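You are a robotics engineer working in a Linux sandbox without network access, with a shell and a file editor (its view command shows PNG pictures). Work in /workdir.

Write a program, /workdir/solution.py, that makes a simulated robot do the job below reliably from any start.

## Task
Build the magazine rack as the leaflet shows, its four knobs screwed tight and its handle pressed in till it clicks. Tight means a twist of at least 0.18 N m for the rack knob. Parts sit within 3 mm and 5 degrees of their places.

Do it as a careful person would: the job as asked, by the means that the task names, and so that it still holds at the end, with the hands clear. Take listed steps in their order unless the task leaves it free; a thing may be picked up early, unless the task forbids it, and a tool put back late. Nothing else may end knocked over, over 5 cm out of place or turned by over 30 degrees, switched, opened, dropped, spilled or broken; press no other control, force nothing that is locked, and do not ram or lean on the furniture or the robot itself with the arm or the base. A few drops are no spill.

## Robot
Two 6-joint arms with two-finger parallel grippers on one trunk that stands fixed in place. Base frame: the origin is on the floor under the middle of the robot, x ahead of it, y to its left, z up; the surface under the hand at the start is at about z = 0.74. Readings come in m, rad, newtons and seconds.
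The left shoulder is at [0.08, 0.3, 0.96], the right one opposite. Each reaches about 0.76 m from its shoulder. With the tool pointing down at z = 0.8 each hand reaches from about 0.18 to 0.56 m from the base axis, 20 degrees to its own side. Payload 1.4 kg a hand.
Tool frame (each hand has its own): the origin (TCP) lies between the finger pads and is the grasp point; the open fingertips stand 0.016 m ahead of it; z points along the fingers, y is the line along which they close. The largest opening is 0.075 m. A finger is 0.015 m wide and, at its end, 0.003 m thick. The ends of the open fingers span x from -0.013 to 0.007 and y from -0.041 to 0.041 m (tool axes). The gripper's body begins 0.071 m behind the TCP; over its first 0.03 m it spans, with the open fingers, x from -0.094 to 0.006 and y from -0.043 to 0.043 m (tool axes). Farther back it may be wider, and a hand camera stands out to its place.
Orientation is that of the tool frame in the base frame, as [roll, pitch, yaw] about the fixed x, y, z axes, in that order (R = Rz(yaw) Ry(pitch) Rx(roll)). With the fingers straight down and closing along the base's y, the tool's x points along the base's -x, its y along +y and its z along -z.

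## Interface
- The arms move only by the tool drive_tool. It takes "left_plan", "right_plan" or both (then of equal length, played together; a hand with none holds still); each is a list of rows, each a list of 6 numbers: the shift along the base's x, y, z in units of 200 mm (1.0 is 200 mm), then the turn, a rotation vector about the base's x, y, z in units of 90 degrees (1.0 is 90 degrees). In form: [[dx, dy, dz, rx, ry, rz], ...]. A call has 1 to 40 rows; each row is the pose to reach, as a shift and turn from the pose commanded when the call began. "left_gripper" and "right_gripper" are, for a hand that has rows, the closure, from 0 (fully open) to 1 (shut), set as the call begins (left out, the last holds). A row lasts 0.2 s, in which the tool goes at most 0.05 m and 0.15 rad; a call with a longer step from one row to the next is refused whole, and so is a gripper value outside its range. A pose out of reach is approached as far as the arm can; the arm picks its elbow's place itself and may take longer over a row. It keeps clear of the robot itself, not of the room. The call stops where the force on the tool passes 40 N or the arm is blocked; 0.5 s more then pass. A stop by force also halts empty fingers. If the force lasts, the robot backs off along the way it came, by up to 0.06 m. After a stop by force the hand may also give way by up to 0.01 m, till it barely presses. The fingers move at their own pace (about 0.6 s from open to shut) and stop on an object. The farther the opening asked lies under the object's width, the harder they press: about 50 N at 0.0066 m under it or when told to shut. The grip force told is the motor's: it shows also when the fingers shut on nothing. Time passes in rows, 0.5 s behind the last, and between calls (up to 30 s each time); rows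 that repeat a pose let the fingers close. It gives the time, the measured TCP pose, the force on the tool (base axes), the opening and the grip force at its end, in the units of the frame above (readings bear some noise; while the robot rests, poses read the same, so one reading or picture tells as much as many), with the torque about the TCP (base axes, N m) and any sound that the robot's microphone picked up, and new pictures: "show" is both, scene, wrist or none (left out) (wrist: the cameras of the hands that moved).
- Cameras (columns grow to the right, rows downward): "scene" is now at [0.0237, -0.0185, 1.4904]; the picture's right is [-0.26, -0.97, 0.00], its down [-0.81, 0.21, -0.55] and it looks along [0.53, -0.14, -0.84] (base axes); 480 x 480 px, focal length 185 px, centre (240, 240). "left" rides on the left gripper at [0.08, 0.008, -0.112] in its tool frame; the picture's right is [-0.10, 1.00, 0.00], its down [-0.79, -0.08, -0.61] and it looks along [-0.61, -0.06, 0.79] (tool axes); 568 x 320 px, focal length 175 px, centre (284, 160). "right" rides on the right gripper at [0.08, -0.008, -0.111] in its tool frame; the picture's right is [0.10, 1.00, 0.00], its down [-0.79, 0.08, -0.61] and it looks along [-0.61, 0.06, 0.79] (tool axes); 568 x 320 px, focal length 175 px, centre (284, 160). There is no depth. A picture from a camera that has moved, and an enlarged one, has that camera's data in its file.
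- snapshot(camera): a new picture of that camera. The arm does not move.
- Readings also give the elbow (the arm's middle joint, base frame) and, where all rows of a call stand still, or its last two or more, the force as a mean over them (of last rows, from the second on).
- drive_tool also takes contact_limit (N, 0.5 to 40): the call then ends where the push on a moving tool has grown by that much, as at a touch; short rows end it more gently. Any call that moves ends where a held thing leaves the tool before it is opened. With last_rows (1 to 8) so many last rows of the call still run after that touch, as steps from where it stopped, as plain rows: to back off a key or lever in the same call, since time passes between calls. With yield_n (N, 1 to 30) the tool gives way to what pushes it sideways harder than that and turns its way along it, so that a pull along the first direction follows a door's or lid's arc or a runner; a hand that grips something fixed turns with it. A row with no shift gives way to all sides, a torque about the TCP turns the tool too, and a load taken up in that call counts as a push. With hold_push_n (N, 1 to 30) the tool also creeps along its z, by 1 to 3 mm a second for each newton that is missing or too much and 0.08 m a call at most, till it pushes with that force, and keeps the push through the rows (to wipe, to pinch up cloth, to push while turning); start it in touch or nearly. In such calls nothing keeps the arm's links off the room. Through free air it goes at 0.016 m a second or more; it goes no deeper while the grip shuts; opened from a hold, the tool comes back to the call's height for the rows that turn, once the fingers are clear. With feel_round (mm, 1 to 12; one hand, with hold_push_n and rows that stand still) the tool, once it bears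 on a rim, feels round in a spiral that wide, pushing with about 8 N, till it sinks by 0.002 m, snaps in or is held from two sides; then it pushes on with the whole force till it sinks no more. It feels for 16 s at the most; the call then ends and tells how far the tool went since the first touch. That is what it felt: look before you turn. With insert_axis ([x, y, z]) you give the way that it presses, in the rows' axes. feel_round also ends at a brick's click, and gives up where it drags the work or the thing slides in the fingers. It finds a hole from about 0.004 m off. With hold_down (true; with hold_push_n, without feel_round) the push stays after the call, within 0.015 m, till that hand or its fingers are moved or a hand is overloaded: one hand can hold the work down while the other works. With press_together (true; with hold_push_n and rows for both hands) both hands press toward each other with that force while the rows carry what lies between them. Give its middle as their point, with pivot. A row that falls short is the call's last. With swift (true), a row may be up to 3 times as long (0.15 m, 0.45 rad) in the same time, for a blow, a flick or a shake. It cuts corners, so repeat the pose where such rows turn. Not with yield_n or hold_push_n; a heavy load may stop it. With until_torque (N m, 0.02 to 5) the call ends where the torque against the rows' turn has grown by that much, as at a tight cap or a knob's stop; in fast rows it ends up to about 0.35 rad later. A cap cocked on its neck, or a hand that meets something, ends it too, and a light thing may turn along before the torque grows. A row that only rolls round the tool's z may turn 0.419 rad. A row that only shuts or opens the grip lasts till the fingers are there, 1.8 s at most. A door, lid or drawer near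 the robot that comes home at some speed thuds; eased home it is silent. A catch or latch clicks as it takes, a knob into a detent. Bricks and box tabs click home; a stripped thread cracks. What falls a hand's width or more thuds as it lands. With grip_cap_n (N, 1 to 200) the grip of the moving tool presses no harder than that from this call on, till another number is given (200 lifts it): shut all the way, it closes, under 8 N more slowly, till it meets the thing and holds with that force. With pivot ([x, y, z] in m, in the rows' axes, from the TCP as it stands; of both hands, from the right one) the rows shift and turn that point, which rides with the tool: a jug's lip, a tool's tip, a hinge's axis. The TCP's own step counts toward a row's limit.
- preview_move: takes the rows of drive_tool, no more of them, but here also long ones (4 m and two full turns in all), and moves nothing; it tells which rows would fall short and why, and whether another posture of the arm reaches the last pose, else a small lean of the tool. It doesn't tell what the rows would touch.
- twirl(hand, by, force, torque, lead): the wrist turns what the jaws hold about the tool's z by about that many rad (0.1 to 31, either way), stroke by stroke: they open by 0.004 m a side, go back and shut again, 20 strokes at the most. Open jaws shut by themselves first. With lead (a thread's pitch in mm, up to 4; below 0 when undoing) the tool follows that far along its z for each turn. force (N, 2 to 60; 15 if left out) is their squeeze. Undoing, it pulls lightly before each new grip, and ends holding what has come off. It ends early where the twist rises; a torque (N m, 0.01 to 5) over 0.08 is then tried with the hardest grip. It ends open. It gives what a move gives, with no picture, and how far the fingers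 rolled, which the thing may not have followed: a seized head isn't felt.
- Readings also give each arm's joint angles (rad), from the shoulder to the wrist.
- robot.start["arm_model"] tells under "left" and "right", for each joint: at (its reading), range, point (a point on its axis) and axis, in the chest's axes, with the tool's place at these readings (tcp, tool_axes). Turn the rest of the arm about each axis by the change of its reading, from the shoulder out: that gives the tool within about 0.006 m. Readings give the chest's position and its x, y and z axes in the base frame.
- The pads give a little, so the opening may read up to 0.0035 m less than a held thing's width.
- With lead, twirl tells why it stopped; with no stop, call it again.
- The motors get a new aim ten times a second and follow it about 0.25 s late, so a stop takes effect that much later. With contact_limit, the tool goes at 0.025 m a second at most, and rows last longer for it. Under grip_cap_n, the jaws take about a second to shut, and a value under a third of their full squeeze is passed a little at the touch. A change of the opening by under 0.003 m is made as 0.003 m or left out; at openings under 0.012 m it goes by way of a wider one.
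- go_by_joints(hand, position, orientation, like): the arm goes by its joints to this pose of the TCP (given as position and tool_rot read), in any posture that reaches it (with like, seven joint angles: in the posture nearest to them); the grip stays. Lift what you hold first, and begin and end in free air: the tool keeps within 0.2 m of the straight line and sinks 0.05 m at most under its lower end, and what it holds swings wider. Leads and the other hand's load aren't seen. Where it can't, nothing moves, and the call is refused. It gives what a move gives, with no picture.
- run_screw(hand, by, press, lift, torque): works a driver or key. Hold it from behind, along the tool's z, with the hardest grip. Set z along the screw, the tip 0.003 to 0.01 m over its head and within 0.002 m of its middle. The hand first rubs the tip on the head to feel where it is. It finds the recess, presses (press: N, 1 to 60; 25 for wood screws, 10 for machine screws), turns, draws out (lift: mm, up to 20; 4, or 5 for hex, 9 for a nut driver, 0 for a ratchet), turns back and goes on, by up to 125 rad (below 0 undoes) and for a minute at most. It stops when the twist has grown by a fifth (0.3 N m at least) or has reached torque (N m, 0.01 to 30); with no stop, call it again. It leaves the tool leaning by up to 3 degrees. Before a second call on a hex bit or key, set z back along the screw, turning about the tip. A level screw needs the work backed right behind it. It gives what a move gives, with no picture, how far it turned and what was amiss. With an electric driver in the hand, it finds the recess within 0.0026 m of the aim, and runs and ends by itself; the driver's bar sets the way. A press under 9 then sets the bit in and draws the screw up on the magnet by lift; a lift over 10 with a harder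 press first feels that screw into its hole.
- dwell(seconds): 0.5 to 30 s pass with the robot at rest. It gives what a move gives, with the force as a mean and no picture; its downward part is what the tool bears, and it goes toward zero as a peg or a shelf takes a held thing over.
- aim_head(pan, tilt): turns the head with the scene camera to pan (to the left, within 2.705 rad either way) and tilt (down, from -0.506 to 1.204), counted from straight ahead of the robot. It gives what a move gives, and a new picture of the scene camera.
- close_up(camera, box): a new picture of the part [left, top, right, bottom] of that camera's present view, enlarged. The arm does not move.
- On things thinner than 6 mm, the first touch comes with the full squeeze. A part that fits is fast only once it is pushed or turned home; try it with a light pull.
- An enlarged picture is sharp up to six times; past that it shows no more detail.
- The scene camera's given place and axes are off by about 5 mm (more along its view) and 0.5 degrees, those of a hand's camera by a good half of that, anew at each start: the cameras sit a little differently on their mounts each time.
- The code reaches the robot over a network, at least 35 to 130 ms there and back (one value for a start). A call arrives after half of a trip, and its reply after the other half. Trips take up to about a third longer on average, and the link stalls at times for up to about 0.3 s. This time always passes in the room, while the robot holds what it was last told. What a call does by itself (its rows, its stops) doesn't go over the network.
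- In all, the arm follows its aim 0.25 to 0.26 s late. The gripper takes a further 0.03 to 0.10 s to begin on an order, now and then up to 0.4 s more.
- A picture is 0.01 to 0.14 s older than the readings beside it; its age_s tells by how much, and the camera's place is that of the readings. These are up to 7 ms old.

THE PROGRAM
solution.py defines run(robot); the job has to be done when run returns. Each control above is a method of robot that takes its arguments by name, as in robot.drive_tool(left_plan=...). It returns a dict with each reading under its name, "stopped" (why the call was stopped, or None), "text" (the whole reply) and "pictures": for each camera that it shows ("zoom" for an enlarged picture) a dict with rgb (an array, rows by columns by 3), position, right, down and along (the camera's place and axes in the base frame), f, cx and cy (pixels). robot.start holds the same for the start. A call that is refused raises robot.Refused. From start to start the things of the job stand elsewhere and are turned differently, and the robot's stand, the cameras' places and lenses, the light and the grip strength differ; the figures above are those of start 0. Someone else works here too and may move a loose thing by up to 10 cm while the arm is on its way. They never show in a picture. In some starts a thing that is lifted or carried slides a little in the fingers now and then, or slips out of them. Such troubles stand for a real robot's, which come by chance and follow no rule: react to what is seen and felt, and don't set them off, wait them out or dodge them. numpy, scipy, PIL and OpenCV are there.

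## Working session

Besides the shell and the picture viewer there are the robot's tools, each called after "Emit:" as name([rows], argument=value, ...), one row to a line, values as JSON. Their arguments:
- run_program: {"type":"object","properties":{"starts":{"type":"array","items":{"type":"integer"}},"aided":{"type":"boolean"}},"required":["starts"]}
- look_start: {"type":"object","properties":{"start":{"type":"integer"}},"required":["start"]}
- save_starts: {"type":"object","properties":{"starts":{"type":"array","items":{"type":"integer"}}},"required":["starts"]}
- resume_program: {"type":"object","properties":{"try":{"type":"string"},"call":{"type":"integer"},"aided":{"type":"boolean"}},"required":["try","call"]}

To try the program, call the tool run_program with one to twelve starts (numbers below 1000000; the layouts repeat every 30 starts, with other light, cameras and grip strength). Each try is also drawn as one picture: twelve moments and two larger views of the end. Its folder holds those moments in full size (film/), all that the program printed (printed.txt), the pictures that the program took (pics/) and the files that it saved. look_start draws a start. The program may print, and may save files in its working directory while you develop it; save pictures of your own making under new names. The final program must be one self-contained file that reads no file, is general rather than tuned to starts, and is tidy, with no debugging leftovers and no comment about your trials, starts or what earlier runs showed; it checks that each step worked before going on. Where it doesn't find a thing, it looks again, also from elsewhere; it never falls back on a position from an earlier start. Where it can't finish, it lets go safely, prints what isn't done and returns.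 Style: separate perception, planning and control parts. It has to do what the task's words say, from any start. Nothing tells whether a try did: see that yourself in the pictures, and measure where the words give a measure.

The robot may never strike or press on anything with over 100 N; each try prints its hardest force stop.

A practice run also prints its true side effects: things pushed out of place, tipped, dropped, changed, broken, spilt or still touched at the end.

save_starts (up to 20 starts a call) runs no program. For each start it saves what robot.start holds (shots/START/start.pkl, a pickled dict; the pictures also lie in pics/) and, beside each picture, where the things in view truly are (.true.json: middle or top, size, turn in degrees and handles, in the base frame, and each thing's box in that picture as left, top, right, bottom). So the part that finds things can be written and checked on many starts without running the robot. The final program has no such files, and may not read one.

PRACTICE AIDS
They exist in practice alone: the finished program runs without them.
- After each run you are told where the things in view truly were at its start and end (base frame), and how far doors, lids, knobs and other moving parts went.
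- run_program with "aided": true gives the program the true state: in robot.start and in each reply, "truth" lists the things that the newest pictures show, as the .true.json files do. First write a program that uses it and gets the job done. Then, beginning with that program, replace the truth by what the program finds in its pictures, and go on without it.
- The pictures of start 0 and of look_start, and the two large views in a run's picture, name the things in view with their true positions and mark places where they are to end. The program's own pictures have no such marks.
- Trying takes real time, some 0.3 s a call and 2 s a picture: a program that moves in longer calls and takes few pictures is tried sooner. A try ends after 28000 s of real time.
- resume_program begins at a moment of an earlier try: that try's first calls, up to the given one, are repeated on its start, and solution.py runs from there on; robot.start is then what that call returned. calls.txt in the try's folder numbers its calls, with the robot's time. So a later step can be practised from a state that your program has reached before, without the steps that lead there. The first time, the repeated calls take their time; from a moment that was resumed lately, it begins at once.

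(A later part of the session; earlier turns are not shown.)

```bash
cd /workdir && tail -c 10000 src/p2_fit.py; cat src/p5_control.py
```

```text
chosen] == UNKNOWN, (norm(outside - own) - norm(inside - own)) / 3, known)

    def agreement(self, features, pixels, reach, chosen):
        """How well each trial set of pixels (trials, n, 2) lies on the expected edges."""
        offset = self.normal[chosen] * reach
        shares = self.contrast(pick(features, pixels - offset), pick(features, pixels + offset), chosen)
        return np.clip(shares, -0.3, 0.8).sum(1)

    def search(self, pixels, reach):
        """The distance along each normal to the picture's edge, and whether there is one."""
        ticks = np.arange(-2 * np.ceil(reach) - 7, 2 * np.ceil(reach) + 8) / 2
        rgb = pick(self.view.rgb, pixels[:, None] + self.normal[:, None] * ticks[:, None])
        features = self.view.features(rgb).transpose(1, 0, 2)
        hue_error = norm(features[:-8, :, :2] - COLOURS[self.inner, :2])
        plausible = hue_error < np.select([self.inner == HOLE, self.inner == BRASS], [11.0, 7.0], 3.5)
        score = (self.contrast(features[:-8], features[8:]) * plausible).T
        ticks, rows = ticks[4:-4], np.arange(len(pixels))
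        slope = norm(rgb[:, 2:-6] - rgb[:, 6:-2])
        best = (np.minimum(score, 1.2) * np.sqrt(slope) * np.exp(-0.3 * (ticks / reach) ** 2)).argmax(1)
        peak = (slope * (abs(np.arange(len(ticks)) - best[:, None]) <= 2)).argmax(1).clip(1, len(ticks) - 2)
        before, at, after = (slope[rows, peak + k] for k in (-1, 0, 1))
        offset = ticks[peak] + 0.25 * np.clip((before - after) / np.minimum(before - 2 * at + after, -1e-6), -2, 2)
        return offset, (score[rows, best] > 0.3) & (at > 3) & (abs(offset) <= reach)


def freedom(shifts=0.0, turns=0.0):
    """How far a frame may be off, as standard deviations along and about its own axes."""
    spread = np.diag(np.r_[np.broadcast_to(shifts, 3), np.broadcast_to(turns, 3)])
    return spread[:, spread.any(0)]


def carried_over(spread, pose):
    """The spread of a frame, as that of another which has the given pose in it."""
    axes = pose[:3, :3].T
    return np.vstack([axes @ (spread[:3] + np.cross(spread[3:].T, pose[:3, 3]).T), axes @ spread[3:]])


def sliding(body, shifts, turns):
    """The freedom of a body to slide and spin on a level surface."""
    return carried_over(freedom((shifts, shifts, 0), (0, 0, turns)), shift(*-body.place) @ body.pose)


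class Fit:
    """Moves the free frames, each within its spread, till the outlines of the bodies lie on the pictures' edges.

    Where they lie poorly it begins anew from other places, up to some number of tries, and keeps the best.
    """

    EDGE_NOISE, GOOD_SHARE = 1.0, 0.66

    def __init__(self, views, bodies, scenery, freedoms, tries=1):
        self.views, self.bodies, self.scenery, self.freedoms = views, bodies, scenery, freedoms
        self.origins = {frame: frame.local for frame in freedoms}
        ends = np.cumsum([spread.shape[1] for spread in freedoms.values()])
        self.slots = {frame: slice(end - freedoms[frame].shape[1], end) for frame, end in zip(freedoms, ends)}
        self.random, outcomes = np.random.default_rng(0), []
        for _ in range(tries):
            self._descend(self.random.normal(size=ends[-1]) if outcomes else np.zeros(ends[-1]))
            outcomes.append((self.score(), self.values, self.covariance, self.outlines))
            if self.share() > self.GOOD_SHARE:
                break
        values, self.covariance, self.outlines = first_choice(outcomes)
        self._set(values)

    def _descend(self, values):
        self._set(values)
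        self._trace()
        for frame in self.freedoms:
            self._seek(frame)
        for reaches in ((5, 4), (3, 2.5, 2, 2)):
            self._trace()
            for reach in reaches:
                self._refine(reach)

    def _trace(self):
        outlines = [Outline(view, self.bodies, self.scenery) for view in self.views]
        self.outlines = [outline for outline in outlines if len(outline.owner)]

    def _set(self, values):
        self.values = values
        for frame, spread in self.freedoms.items():
            frame.local = self.origins[frame] @ from_twist(spread @ values[self.slots[frame]])

    def _seek(self, frame):
        """Random search for one frame, from blurred pictures to sharp ones."""
        later = list(self.freedoms)[list(self.freedoms).index(frame) + 1:]
        parts = []
        for outline in self.outlines:
            pixels, motion = outline.motion({frame: self.freedoms[frame]})
            chosen = np.flatnonzero(motion.any((1, 2)))
            if len(chosen) > 5 and not any(outline.view.camera.rides_on(other) for other in later):
                chosen = chosen[::len(chosen) // 200 + 1]
                parts.append((outline, chosen, pixels[chosen], motion[chosen], outline.view.features(outline.view.rgb)))
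        count = self.freedoms[frame].shape[1]
        mean, scatter = np.zeros(count), 1.3 * np.eye(count)
        for _ in range(9 if parts else 0):
            trials = mean + self.random.normal(size=(400, count)) @ scatter.T
            scores, widest = -0.5 * (trials ** 2).sum(1), 0
            for outline, chosen, pixels, motion, features in parts:
                spread = np.sqrt(((motion @ scatter) ** 2).sum((1, 2)).mean() / 2)
                blur, widest = np.clip(0.4 * spread, 1, 8), max(widest, spread)
                moved = pixels + (motion @ trials.T).transpose(2, 0, 1)
                scores += outline.agreement(cv2.GaussianBlur(features, (0, 0), blur), moved, 1 + blur, chosen)
            best = trials[np.argsort(-scores)[:30]]
            mean = best[:15].mean(0)
            scatter = np.linalg.cholesky((best - mean).T @ (best - mean) / len(best) + 0.05 * scatter @ scatter.T)
            if widest < 2.5:
                break
        values = self.values.copy()
        values[self.slots[frame]] += mean
        self._set(values)

    def _refine(self, reach):
        """One robust least squares step toward the edges within reach."""
        slopes, offsets = [np.zeros((0, len(self.values)))], [np.zeros(0)]
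        for outline in self.outlines:
            pixels, motion = outline.motion(self.freedoms)
            offset, found = outline.search(pixels, reach)
            outline.errors = np.where(found, abs(offset), np.inf)
            slopes.append(np.einsum("nc,nck->nk", outline.normal, motion)[found])
            offsets.append(offset[found])
        slopes, offsets, step = np.vstack(slopes), np.concatenate(offsets), np.zeros(len(self.values))
        for scale in (reach, reach / 2, reach / 3, reach / 4):
            weighted = slopes.T / (1 + ((offsets - slopes @ step) / scale) ** 2) / self.EDGE_NOISE ** 2
            self.covariance = np.linalg.inv(weighted @ slopes + np.eye(len(step)))
            step = self.covariance @ (weighted @ offsets - self.values)
        self._set(self.values + step)

    def undo(self):
        self._set(np.zeros_like(self.values))

    def result(self, frame):
        """The twist by which a frame was moved, and its covariance."""
        spread, slot = self.freedoms[frame], self.slots[frame]
        return spread @ self.values[slot], spread @ self.covariance[slot, slot] @ spread.T

    def counts(self, bodies=None, view=None):
        """How many outline points were found in the pictures, and how many were expected."""
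        numbers = [k for k, body in enumerate(self.bodies) if bodies is None or body in bodies]
        marks = [o.matched[np.isin(o.owner, numbers)] for o in self.outlines if view in (None, o.view)]
        return sum(int(m.sum()) for m in marks), sum(len(m) for m in marks)

    def share(self, bodies=None, view=None):
        found, expected = self.counts(bodies, view)
        return found / max(expected, 12)

    def firmness(self, body):
        """The share of a body's outline that was found, counting the edges across whichever of its axes fares worst."""
        found, expected = np.full(3, 1.0), np.full(3, 2.0)
        for outline in self.outlines:
            normals = unit(np.einsum("nc,nck->nk", outline.normal, outline.view.flow(outline.points())))
            across = (normals @ body.pose[:3, :3]) ** 2 * (outline.owner == self.bodies.index(body))[:, None]
            found, expected = found + across[outline.matched].sum(0), expected + across.sum(0)
        return (found / expected).min()

    def confirms(self, body, share):
        return self.share([b for b in self.bodies if b.rides_on(body)]) >= share and self.firmness(body) >= 0.6 * share

    def score(self):
        """For comparing fits to the same pictures: each outline point counts for or against, by how well it lies."""
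        return sum((np.exp(-outline.errors ** 2 / 2) - 0.4).sum() for outline in self.outlines)

    def shading(self, body):
        """How well, up to 1, the brightness of a body goes with how far its faces are turned up to the light."""
        planes, ups, lights = body.shape.solids[0].planes, [], []
        for view in self.views:
            corners = view.project(apply(body.pose, body.shape.corners))[0]
            pixels = np.dstack(np.meshgrid(*np.linspace(corners.min(0), corners.max(0), 20).T)).reshape(-1, 2)
            depths = np.minimum(view.cast(pixels, self.scenery)[0], 9)
            points = apply(inverse(body.pose), view.camera.place + view.rays(pixels) * depths[:, None])
            heights = points @ planes[:, :3].T + planes[:, 3]
            seen = (abs(heights.max(1)) < 0.01 * MM) & view.shows(pixels)
            if seen.any():
                up = planes[heights[seen].argmax(1), :3] @ body.pose[2, :3]
                light = np.log(pick(view.rgb, pixels[None, seen])[0, :, 0] + 6)
                ups, lights = np.r_[ups, up - up.mean()], np.r_[lights, light - light.mean()]
        return unit(np.array(ups)) @ unit(np.array(lights))

    def misses(self, bodies):
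        """Whether some bodies ought to show and do not."""
        found, expected = self.counts(bodies)
        return found < 0.25 * expected - 3


# =============================================================================
# CONTROL
# =============================================================================

FAST, CALM, SLOW, CREEP = 0.036, 0.024, 0.012, 0.004  # metres a row


class Arms:
    """Sends true tool poses to the motors and keeps the hands' models at their readings."""

    ROW_UNITS = np.r_[[0.2] * 3, [np.pi / 2] * 3]
    MAX_ROWS = 24
    LOST, DRIFT = 6.0, 0.3  # variances of an aim, in those of a reading

    def __init__(self, robot, world, calibrations):
        self.robot, self.world, self.calibrations = robot, world, calibrations
        self.reply = None
        self.clicked = False
        self.note(robot.start)
        self.aims = {hand: self.reading(hand) for hand in world.hands.values()}
        self.doubts = dict.fromkeys(self.aims, self.LOST)

    def note(self, reply):
        """Takes over the readings of a reply."""
        self.reply = reply
        self.clicked |= bool(re.search("heard.*(click|snap)", reply["text"]))
        for side, hand in self.world.hands.items():
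            reading = self.reading(hand)
            hand.set(self.calibrations[side].true_pose(reading), reply[side + "_width"])
            hand.misreading = hand.kinematics.joints(reading) - hand.kinematics.joints(hand.tool.pose)

    def _follow_aim(self, hand, twist, pressing):
        """Keeps track of the pose that the motors aim at, which the rows count from and the readings scatter about."""
        aim = displaced(self.aims[hand], twist)
        error = difference(aim, self.reading(hand))
        if self.reply["stopped"] or span(error) > (0.04 if pressing else 6 * MM):
            gain, self.doubts[hand] = 1.0, self.LOST
        else:
            gain = 0.0 if pressing else self.doubts[hand] / (self.doubts[hand] + 1)
            self.doubts[hand] = (1 - gain) * self.doubts[hand] + self.DRIFT
        self.aims[hand] = displaced(aim, gain * error)

    def reading(self, hand):
        pose = shift(*self.reply[hand.side + "_position"])
        pose[:3, :3] = Rotation.from_euler("xyz", self.reply[hand.side + "_tool_rot"]).as_matrix()
        return pose

    def squeezes(self, hand):
        return self.reply[hand.side + "_gripper_force"] > 5

    def push_felt(self, hand):
        return self.reply[hand.side + "_wrist_force"][2]

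    def twist_felt(self, hand):
        """The torque against a clockwise turn about the vertical."""
        return self.reply[hand.side + "_wrist_torque"][2]

    def play(self, twists, openings=None, pressing=False, **options):
        """One call of the motors, with a list of twists for each hand; tells why it stopped early, if it did."""
        for hand, rows in twists.items():
            options[hand.side + "_plan"] = (np.array(rows) / self.ROW_UNITS).tolist()
        for hand, opening in (openings or {}).items():
            options[hand.side + "_gripper"] = float(np.clip(1 - opening / MAX_OPENING, 0, 1))
        self.note(self.robot.drive_tool(**options))
        for hand, rows in twists.items():
            self._follow_aim(hand, rows[-1], pressing)
        for hand in twists:
            self._check_load(hand)
        return self.reply["stopped"]

    def _check_load(self, hand):
        load = hand.load
        if load is not None and hand.opening < HANDLING[load.shape].width / 2:
            hand.load = None
            self.world.lose(load)
            raise Trouble(f"the {load.name} slipped out of the fingers")

    def drive(self, paths, pace, rests=0, openings=None, **options):
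        """Moves hands together through lists of poses of equal length; tells why it stopped early, if it did."""
        tracks = {hand: [self.aims[hand]] + [self.calibrations[hand.side].reading_for(pose) for pose in poses]
                  for hand, poses in paths.items()}
        legs = {hand: np.array([difference(a, b) for a, b in zip(track, track[1:])]) for hand, track in tracks.items()}
        lengths = np.max([span(leg) for leg in legs.values()], 0)
        marks = np.r_[0, np.cumsum(lengths + 1e-9)]
        ticks = np.interp(np.linspace(0, marks[-1], int(marks[-1] / pace) + 2), marks, np.arange(len(marks)))
        ticks = np.r_[ticks, [ticks[-1]] * rests] * (1 - 1e-9)
        rows = {hand: [displaced(tracks[hand][int(t)], legs[hand][int(t)] * (t % 1)) for t in ticks] for hand in paths}
        for first in range(0, len(ticks) - 1, self.MAX_ROWS):
            stopped = self.play({hand: [difference(poses[first], pose) for pose in poses[first + 1:][:self.MAX_ROWS]]
                                 for hand, poses in rows.items()}, openings, **options)
            if stopped:
                return stopped
        return None

    def move(self, hand, *poses, pace=SLOW, rests=0, opening=None, **options):
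        """A move that nothing should stop."""
        stopped = self.drive({hand: poses}, pace, rests, None if opening is None else {hand: opening}, **options)
        if stopped:
            raise Trouble(f"the {hand.side} hand was stopped: {stopped}")

    def travel(self, hand, goal, opening=None):
        """Goes to a pose by a way that is clear of all known things."""
        self.move(hand, *plan_route(self.world, hand, goal), pace=FAST if hand.load is None else CALM, rests=2)
        if opening is not None:
            self.open(hand, opening)

    def settle(self, hand, goal, within=1 * MM, tries=2):
        """Repeats small moves till the tool is read to be at the goal."""
        for _ in range(tries):
            error = difference(hand.tool.pose, goal)
            if max(norm(error[:3]), 0.1 * norm(error[3:])) < within:
                break
            self.move(hand, goal, rests=1)

    def line_up(self, hand, pose, height):
        """Holds a load over a pose, correcting till its pegs are read to be well within their play."""
        for _ in range(4):
            self.move(hand, holding(hand, pose, height), rests=1)
            if norm(peg_offsets(hand.load, pose)[:, :2]).max() < 0.65 * HANDLING[hand.load.shape].play:
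                break

    def feel(self, hand, goal, push):
        """Creeps toward a pose; tells whether something was met on the way."""
        return self.drive({hand: [goal]}, CREEP, pressing=True, contact_limit=push) is not None

    def swing(self, hand, poses, opening, **options):
        """A quick stroke through the poses, one row each, while the fingers go to an opening; tells why it stopped."""
        rows = [difference(self.aims[hand], self.calibrations[hand.side].reading_for(pose)) for pose in poses]
        return self.play({hand: rows[:1] + rows}, {hand: opening}, swift=True, **options)

    def ease(self, hand):
        """Stops pressing on whatever the hand bears on."""
        self.drive({hand: [hand.tool.pose]}, SLOW, pressing=True)

    def open(self, hand, opening):
        if abs(hand.opening - opening) > 3 * MM:
            self.play({hand: np.zeros((1, 6))}, {hand: opening}, grip_cap_n=200)

    def shut(self, hand, force=200):
        self.play({hand: np.zeros((3, 6))}, {hand: 0.0}, grip_cap_n=force)
```

```bash
cd /workdir && cat src/p3_map.py
```

```text
def footprint(pose, size, margin=0.0):
    return apply(pose, np.array([(1, 1, 0), (-1, 1, 0), (-1, -1, 0), (1, -1, 0)]) * (np.array(size) / 2 + margin))


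class TopView:
    """Scene pictures laid out on a level plane, each cell marked by its colour."""

    CELL = 2 * MM
    CORNER = np.array([0.16, -0.84])
    CELLS = (480, 840)

    def __init__(self, views, height):
        self.eye, self.z = views[0].camera.place, TABLE_Z + height
        self.places = self.CORNER + np.stack(np.meshgrid(*map(np.arange, self.CELLS), indexing="ij"), -1) * self.CELL
        points = np.dstack([self.places, np.full(self.CELLS, self.z)])
        features, inset = np.tile(COLOURS[UNKNOWN], (*self.CELLS, 1)), np.zeros(self.CELLS)
        for view in views:
            pixels = view.project(points)[0]
            inside = np.minimum(pixels, view.size - 1 - pixels).min(-1)
            better = inside > inset
            features[better], inset[better] = view.features(pick(view.rgb, pixels))[better], inside[better]
        red, blue, bright = (features / COLOUR_SCALE).transpose(2, 0, 1)
        self.masks = {GREEN: (abs(red) < 0.08) & (abs(blue) < 0.11),
                      BRASS: (red > 0.1) & (blue < -0.27),
                      WALNUT: (red > 0.22) & (red - blue > 0.17) & (blue > -0.27),
                      BLUE: (red < 0.105) & (blue - red > 0.1),
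                      WHITE: (red > 0.08) & (abs(red - blue + 0.02) < 0.1) & (bright > -0.1)}

    def blobs(self, mask, thinnest):
        """The places of each connected patch, largest first."""
        disc = cv2.getStructuringElement(cv2.MORPH_ELLIPSE, (int(thinnest / self.CELL) | 1,) * 2)
        count, numbers = cv2.connectedComponents(cv2.morphologyEx(mask.astype(np.uint8), cv2.MORPH_OPEN, disc))
        return sorted((self.places[numbers == k] for k in range(1, count)), key=len, reverse=True)

    def hidden_by(self, corner_sets, margin=0.0):
        """The cells that lie behind convex sets of points, as seen from the camera."""
        mask = np.zeros(self.CELLS, np.uint8)
        for corners in corner_sets:
            rays = corners - self.eye
            flat = self.eye[:2] + rays[:, :2] * (self.z - self.eye[2]) / np.minimum(rays[:, 2:], -0.05)
            cells = ((flat - self.CORNER) / self.CELL).round().astype(np.int32)
            cv2.fillConvexPoly(mask, cv2.convexHull(np.ascontiguousarray(cells[:, ::-1])), 1)
        return cv2.dilate(mask, np.ones((2 * int(margin / self.CELL) + 1,) * 2)) > 0

    def unexplained(self, colour, world):
        """The cells on the table that have a colour which none of the known things may have put there."""
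        alike = (colour, BEECH, BRASS, UNKNOWN)
        bodies = world.things() + [world.leaflet] * world.known(world.leaflet)
        known = [apply(body.pose, solid.corners) for body in bodies for solid in body.shape.solids
                 if solid.material in alike]
        table = footprint(world.table.pose, world.table.shape.size, -4 * MM)
        return self.masks[colour] & self.hidden_by([table]) & ~self.hidden_by(known, 3 * MM)

    def rectangles(self, mask, size, count):
        """The poses at which a rectangle covers most of the mask, best first."""
        half = int(np.hypot(*size[:2]) / 2 / self.CELL) + 8
        x, y = np.mgrid[-half:half + 1, -half:half + 1] * self.CELL
        best, yaws = np.zeros(self.CELLS, np.float32), np.zeros(self.CELLS)
        for yaw in np.arange(-90, 90, 2 if size[0] > size[1] else 180) * DEG:
            beyond = np.maximum(abs(x * np.cos(yaw) + y * np.sin(yaw)) - size[0] / 2,
                                abs(y * np.cos(yaw) - x * np.sin(yaw)) - size[1] / 2) - 2 * MM
            kernel = np.where(beyond < 0, 1.0, -0.4 * (beyond < 8 * MM)) / (beyond < 0).sum()
            score = cv2.filter2D(mask.astype(np.float32), -1, kernel.astype(np.float32), borderType=cv2.BORDER_CONSTANT)
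            yaws[score > best] = yaw
            best = np.maximum(best, score)
        poses = []
        while len(poses) < count and best.max() > 0.12:
            cell = np.unravel_index(best.argmax(), self.CELLS)
            poses.append(shift(*self.places[cell], self.z) @ turn(z=yaws[cell]))
            best[self.hidden_by([footprint(poses[-1], size, 8 * MM)])] = 0
        return poses


@dataclass
class Mark:
    """The patch of colour by which a thing is spotted on the table."""

    LEVEL = 0.012  # of its middle over the table

    colour: int
    size: tuple
    height: float = LEVEL  # of its middle in the thing's frame
    attitudes: tuple = (np.eye(4),)  # the ways in which the thing may lie, the usual one first
    shine: float = 0  # how much its shading counts, beside its outline, in telling them apart

    def sites(self, top, world):
        return top.rectangles(top.unexplained(self.colour, world), self.size, 3)

    def poses(self):
        """The poses that the thing may have in the frame of a site."""
        return [attitude @ shift(z=-self.height) for attitude in self.attitudes]


MARKS = {BASE: Mark(WALNUT, BASE_SIZE), TRAY: Mark(BLUE, TRAY_SIZE), STAND: Mark(BLUE, STAND_SIZE),
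         RAIL: Mark(WALNUT, RAIL_SIZE, RAIL_SIZE[2] / 2, tuple(turn(x=k * np.pi / 2) for k in range(4))),
         KNOB: Mark(BRASS, KNOB_SIZE, KNOB_SIZE[2] / 2,
                    (np.eye(4), turn(x=np.pi), *(spin @ turn(y=y * DEG) for spin in spins(12) for y in (90, 116))),
                    shine=40),
         SPINDLE: Mark(WALNUT, (SPINDLE_LENGTH, SPINDLE_WIDTH, 0), SPINDLE_LENGTH / 2, (turn(y=np.pi / 2),)),
         HANDLE: Mark(WALNUT, (GRIP_LENGTH, GRIP_WIDTH, 0), GRIP_HEIGHT, (turn(x=np.pi / 2), turn(x=-np.pi / 2)))}


def find_table(top):
    """The pose and shape of the green table top, or None. The shape lies a little low, so as to hide nothing."""
    patches = [blob for blob in top.blobs(top.masks[GREEN], 14 * MM) if len(blob) > 500]
    if not patches:
        return None
    (x, y), (length, width), angle = cv2.minAreaRect((np.vstack(patches) / MM).astype(np.float32))
    size = (length * MM, width * MM, 0.0)
    return on_table(x * MM, y * MM, angle * DEG), Shape([slab((*size[:2], -10 * MM), GREEN, -11 * MM)], size=size)


def find_leaflet(top, table):
    """The pose and shape of the leaflet, a card that leans back from the middle of its foot, or None."""
    patches = top.blobs(top.masks[WHITE] & top.hidden_by([footprint(table.pose, table.shape.size, -0.02)]), 6 * MM)
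    patches = [patch for patch in patches if len(patch) > 1500 and patch[:, 0].mean() > table.place[0]]
    if not patches:
        return None
    paper = patches[0]

    def in_frame(yaw):
        return paper @ turn(z=yaw)[:2, :2]

    yaw = min(np.arange(-30, 30) * DEG, key=lambda a: np.ptp(np.percentile(in_frame(a)[:, 0], (0.2, 8))))
    flat = in_frame(yaw)
    foot = flat[flat[:, 0] < np.percentile(flat[:, 0], 0.2) + 0.03]
    half, back, height = np.ptp(foot[:, 1]) / 2, 0.135, 0.265
    corners = [(x + t, y, z) for x, z in ((0, 0), (back, height)) for y in (-half, half) for t in (0, 3 * MM)]
    beads = [beads_along((0.012, y, 0), (back + 0.012, y, height), 0.015)[::2] for y in np.linspace(-half, half, 20)]
    pose = turn(z=yaw) @ shift(foot[:, 0].min(), foot[:, 1].min() + half, TABLE_Z)
    return pose, Shape([Solid(corners, UNKNOWN)], beads)


class Calibration:
    """Kalman filter for how far a tool truly lies from its reading.

    The state has the joints' zero errors, a shift of the whole arm, a shift and a turn
    of the tool, and the joints' play, which is forgotten as they move.
    """

    LASTING = np.r_[np.array([1.0, 1.0, 1.0, 1.5, 1.5, 2.0]) * DEG, [8 * MM] * 3, [4 * MM] * 3, [1.5 * DEG] * 3]
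    PLAY = np.array([0.25, 0.25, 0.25, 0.5, 0.5, 0.5]) * DEG
    MEMORY = 0.5

    def __init__(self, kinematics):
        self.kinematics = kinematics
        self.state = np.zeros(21)
        self.covariance = np.diag(np.r_[self.LASTING, self.PLAY] ** 2)
        self.joints = None

    def _model(self, pose):
        jacobian = self.kinematics.jacobian(self.kinematics.joints(pose))
        return np.hstack([jacobian, np.vstack([pose[:3, :3].T, np.zeros((3, 3))]), np.eye(6), jacobian])

    def true_pose(self, reading):
        return reading @ from_twist(self._model(reading) @ self.state)

    def reading_for(self, pose):
        reading = pose
        for _ in range(2):
            reading = pose @ inverse(from_twist(self._model(reading) @ self.state))
        return reading

    def spread(self, reading):
        """The doubt about the tool's pose, grown by the way it has come since the last look."""
        joints = self.kinematics.joints(reading)
        way = np.inf if self.joints is None else norm(joints - self.joints) + 0.1
        kept = np.r_[np.ones(15), np.full(6, np.exp(-way / self.MEMORY))]
        self.joints = joints
        self.state = self.state * kept
        new_play = np.diag(np.r_[np.zeros(15), self.PLAY ** 2] * (1 - kept ** 2))
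        self.covariance = self.covariance * np.outer(kept, kept) + new_play
        model = self._model(reading)
        return np.linalg.cholesky(model @ self.covariance @ model.T + 1e-10 * np.eye(6))

    def learn(self, reading, twist, covariance):
        """Takes over a fit that started from the present estimate and its spread."""
        model = self._model(reading)
        before = model @ self.covariance @ model.T + 1e-10 * np.eye(6)
        gain = self.covariance @ model.T @ np.linalg.inv(before)
        self.state = self.state + gain @ twist
        self.covariance = self.covariance - gain @ (before - covariance) @ gain.T


class Eyes:
    """Takes the pictures and keeps the world up to date with them."""

    HEAD_TILT = 1.05
    MAX_ZOOM = 6

    def __init__(self, robot, world):
        self.robot, self.world = robot, world
        self.scene = Body("scene")
        self.frames = {}
        self.mounts = {}
        self.calibrations = {side: Calibration(hand.kinematics) for side, hand in world.hands.items()}

    def open(self, readings):
        """Turns the head to the table and notes each camera's whole view and place."""
        picture = self.robot.aim_head(pan=0.0, tilt=self.HEAD_TILT)["pictures"]["scene"]
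        self.scene.local = camera_pose(picture)
        self.frames["scene"] = View(picture, self.scene)
        for side, hand in self.world.hands.items():
            picture = self.robot.start["pictures"][side]
            hand.camera.local = self.mounts[side] = inverse(readings[side]) @ camera_pose(picture)
            self.frames[side] = View(picture, hand.camera)

    def view(self, camera, points=None):
        """A new picture of one camera, enlarged as far as it still shows the points."""
        frame = self.frames[camera.name]
        pixels = np.array([(0, 0), frame.size]) if points is None else frame.project(points)[0].clip(0, frame.size)
        share = max((np.ptp(pixels, axis=0) / frame.size).max() + 0.03, 1 / self.MAX_ZOOM)
        if share > 0.9:
            return View(self.robot.snapshot(camera=camera.name)["pictures"][camera.name], camera, frame.balance)
        size = np.ceil(frame.size * share)
        corner = np.clip((pixels.min(0) + pixels.max(0) - size) / 2, 0, frame.size - size).round()
        box = [int(v) for v in (*corner, *(corner + size))]
        return View(self.robot.close_up(camera=camera.name, box=box)["pictures"]["zoom"], camera, frame.balance)

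    def extent(self, body):
        return np.vstack([apply(rider.pose, rider.shape.corners) for rider in self.world.things(body)])

    def fit(self, views, freedoms, bodies=None, tries=1):
        return Fit(views, bodies or self.world.things(), self.world.scenery(), freedoms, tries)

    # ---- The whole table

    def overview(self, camera):
        if camera is not self.scene:
            return [self.view(camera)]
        return [self.view(camera, footprint(on_table(0.55, y), (0.7, 0.66, 0))) for y in (0.32, -0.36)]

    def survey(self, upright):
        """Checks that each loose thing is where it was, and seeks those of the missing ones that should be upright."""
        world, views = self.world, self.overview(self.scene)
        if not world.known(world.table):
            self._find_furniture(TopView(views, 0))
        loose = [body for body in world.things() if body.parent is None]
        if loose:
            fit = self.fit(views, {body: sliding(body, 1.5 * MM, 0.5 * DEG) for body in loose})
            shifted = [body for body in loose if norm(fit.result(body)[0][:3]) > 2 * MM or fit.firmness(body) < 0.4]
            fit.undo()
            for body in loose:
                found, expected = fit.counts(world.things(body))
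                if (body in shifted or found < 0.7 * expected) and not self.locate(body):
                    world.lose(body)
        sought = [body for body in upright if body in world.missing]
        top = TopView(views, Mark.LEVEL) if sought else None
        for body in sought:
            self._seek(body, top)

    def _find_furniture(self, top):
        world, table = self.world, find_table(top)
        if table is None:
            raise Trouble("the table is not to be seen")
        world.table.local, world.table.shape = table
        world.missing.remove(world.table)
        leaflet = find_leaflet(top, world.table)
        if leaflet is not None:
            world.leaflet.local, world.leaflet.shape = leaflet
            world.missing.remove(world.leaflet)

    def _seek(self, body, top):
        world = self.world
        for site in MARKS[body.shape].sites(top, world):
            body.put(on_table(*site[:2, 3], yaw_of(site)))
            world.missing.remove(body)
            if self.locate(body):
                return
            world.missing.append(body)

    def locate(self, body):
        """Places one loose thing exactly, in an enlarged scene picture; tells whether it is there.

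        It may look a little nearer or farther than it is, and the handle may lean in its stand.
        """
        world, views = self.world, [self.view(self.scene, self.extent(body))]
        sight, level = self.scene.place - body.middle, body.place[2]
        spread = np.c_[sliding(body, 6 * MM, 2.7 * DEG), np.r_[0.007 * sight @ body.pose[:3, :3], 0, 0, 0]]
        leaning = {world.handle: freedom(0, (1.5 * DEG, 0, 0))} if body is world.stand is world.handle.parent else {}
        fits = [self.fit(views, {body: spread}, [rider for rider in world.things(body) if rider not in leaning])]
        fits += [self.fit(views, {**leaning, body: 0.3 * spread}, world.things(body))]
        body.put(shift(*sight * (level - body.place[2]) / sight[2]) @ body.pose)
        if fits[-1].confirms(body, 0.45):
            return True
        for fit in reversed(fits):
            fit.undo()
        return False

    def spot(self, body, camera):
        """The sites at which a camera shows something like a missing thing."""
        return MARKS[body.shape].sites(TopView(self.overview(camera), Mark.LEVEL), self.world)

    def examine(self, body, pose):
        """Tries each way that a missing thing may lie at a site, with all cameras; tells whether it is there."""
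        world, mark, site = self.world, MARKS[body.shape], Body("site", pose=pose)
        hands, length = world.hands.values(), mark.size[0]
        points = np.vstack([apply(shift(*step) @ pose @ local, body.shape.corners) for local in mark.poses()[:2]
                            for step in itertools.product((-0.02, 0.02), (-0.02, 0.02), (0, 0.04))])
        views = [self.view(camera, points) for camera in (self.scene, *(hand.camera for hand in hands))]
        world.missing.remove(body)

        def attempt(start, local, freedoms):
            site.local, body.local, body.parent = start, local, site
            fit = self.fit(views, freedoms, world.things(body))
            outcome = fit.score() + mark.shine * fit.shading(body), site.pose, body.pose, fit.confirms(body, 0.5)
            LOG('   attempt', round(outcome[0], 1), 1000 * body.middle, body.pose[:3, 2], outcome[3])
            fit.undo()
            return outcome

        wide = {site: freedom((8 * MM + 0.04 * length, 8 * MM, 8 * MM), (0, 0.25 * length, 3 * DEG))}
        start, _, _ = first_choice([attempt(raised(pose, height), mark.poses()[0], wide) for height in (0, 0.02, 0.04)])
        close = {site: freedom(2 * MM, (0, 0.03 * length, 7 * MM / length))}
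        close.update({hand.tool: freedom(1.5 * MM) for hand in hands})
        _, lying, found = first_choice([attempt(start, local, close) for local in mark.poses()])
        body.put(lying)
        if not found:
            world.lose(body)
        return found

    def level_scene_camera(self):
        """Corrects the scene camera's height and lean by the things that stand on the table."""
        world = self.world
        loose = [body for body in world.things() if body.parent is None]
        groups = ([world.base], [world.tray], [world.stand], world.rails, world.knobs)
        views = [self.view(self.scene, np.vstack([self.extent(b) for b in group if b in loose]))
                 for group in groups if set(group) & set(loose)]
        if not views:
            raise Trouble("none of the things is to be seen")
        over_things = shift(*-loose[0].place) @ self.scene.pose
        leaning = carried_over(freedom((0, 0, 8 * MM), (0.6 * DEG, 0.6 * DEG, 0)), over_things)
        self.fit(views, {self.scene: leaning, **{body: sliding(body, 3 * MM, 1 * DEG) for body in loose}})

    # ---- The hands

    def measure_mount(self, hand):
        """Finds where a hand's camera sits from the look of its own open fingers."""
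        tips = apply(hand.tool.pose, [(x, y, z) for x, z in ((0.01, 0.03), (-0.02, -0.03)) for y in (-0.06, 0.06)])
        views = [self.view(hand.camera, tips)]
        fit = Fit(views, hand.fingers, hand.bodies(), {hand.camera: freedom(3 * MM, 0.3 * DEG)})
        if fit.share() < 0.55:
            fit.undo()

    def look(self, hand, freedoms=None, details=()):
        """Finds a hand's true pose in its camera's picture, along with other free frames.

        Each of the details, a camera and some points, adds an enlarged picture.
        """
        views = [self.view(camera, points) for camera, points in (*details, (hand.camera, None))]
        readings = {other: view.reading @ inverse(self.mounts[other.side])
                    for view in views for other in self.world.hands.values() if view.camera is other.camera}
        spreads = {}
        for other, reading in readings.items():
            spreads[other.tool] = self.calibrations[other.side].spread(reading)
            other.set(self.calibrations[other.side].true_pose(reading), other.opening)
        fit = self.fit(views, {**spreads, **(freedoms or {})}, tries=3 if details else 8)
        standing = [body for body in self.world.things() if not body.rides_on(hand.tool)]
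        found, expected = fit.counts(standing, views[-1])
        if found < 0.4 * expected - 4:
            fit.undo()
            raise Trouble(f"the {hand.side} hand's camera does not show what it should")
        for other, reading in readings.items():
            self.calibrations[other.side].learn(reading, *fit.result(other.tool))
        return fit

    def watch(self, hand, body):
        """Finds the hand's pose beside a part that it is about to take."""
        root = body.root
        freedoms = {root: sliding(root, 1 * MM, 0.5 * DEG)}
        if body.shape is KNOB:
            freedoms[body] = sliding(body, 2 * MM, 0)
        if not self.look(hand, freedoms, [(self.scene, self.extent(root))]).confirms(body, 0.4):
            raise Trouble(f"the {body.name} is no longer where it was")

    def sight(self, hand, seat, looseness=1.0):
        """Measures a hand's load and its seat on the base, from the head and from both hands."""
        load, base = hand.load, self.world.base
        length, width, height = load.shape.size
        lowest = TABLE_Z + (0.03 if load.shape is RAIL else RAIL_TOP if load.shape is KNOB else 0)
        flat = footprint(seat, (length, width, 0), np.array([0.02, 0.02, 0]))[:, :2]
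        points = np.array([(x, y, z) for x, y in flat for z in (lowest, self.extent(load)[:, 2].max())])
        cameras = [self.scene, self.world.partner(hand).camera] + [hand.camera] * (length == width)
        between_pads = freedom((1.5 * MM, 0.5 * MM, 1.5 * MM), (0.5 * DEG, 2 * DEG, 0.5 * DEG))
        for scale in (looseness, 4, 10):
            slip = carried_over(scale * between_pads, load.local)
            if load.shape is KNOB:
                slip = sliding(load, scale * 1.2 * MM, 0)
            fit = self.look(hand, {base: sliding(base, scale * 0.7 * MM, scale * 0.2 * DEG), load: slip},
                            [(camera, points) for camera in cameras])
            if fit.confirms(load, 0.45 if scale == looseness else 0.3):
                return
        raise Trouble(f"the {load.name} does not lie in the fingers as it should")

    def verify(self, hand, parts):
        """Checks, from the head and from both hands, that parts sit on the base where they were put."""
        base, points = self.world.base, np.vstack([self.extent(part) for part in parts])
        cameras = [self.scene, self.world.partner(hand).camera] + [hand.camera] * (len(parts) > 1)
        freedoms = {base: sliding(base, MM, 0.3 * DEG)}
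        freedoms.update({part: freedom((0.5 * MM, 0.5 * MM, 3 * MM), (DEG, DEG, 0)) for part in parts})
        fit = self.look(hand, freedoms, [(camera, points) for camera in cameras])
        astray = [part for part in parts if norm(fit.result(part)[0][:3]) > 3 * MM or fit.misses([part])]
        LOG('   verify', *[f'{part.name} {fit.result(part)[0][2] * 1000:.1f} {fit.counts([part])}' for part in parts])
        for part in set(parts) - set(astray):
            part.local = fit.origins[part]
        if astray:
            raise Trouble(f"a {astray[0].name} is not seen to sit in its place")
```

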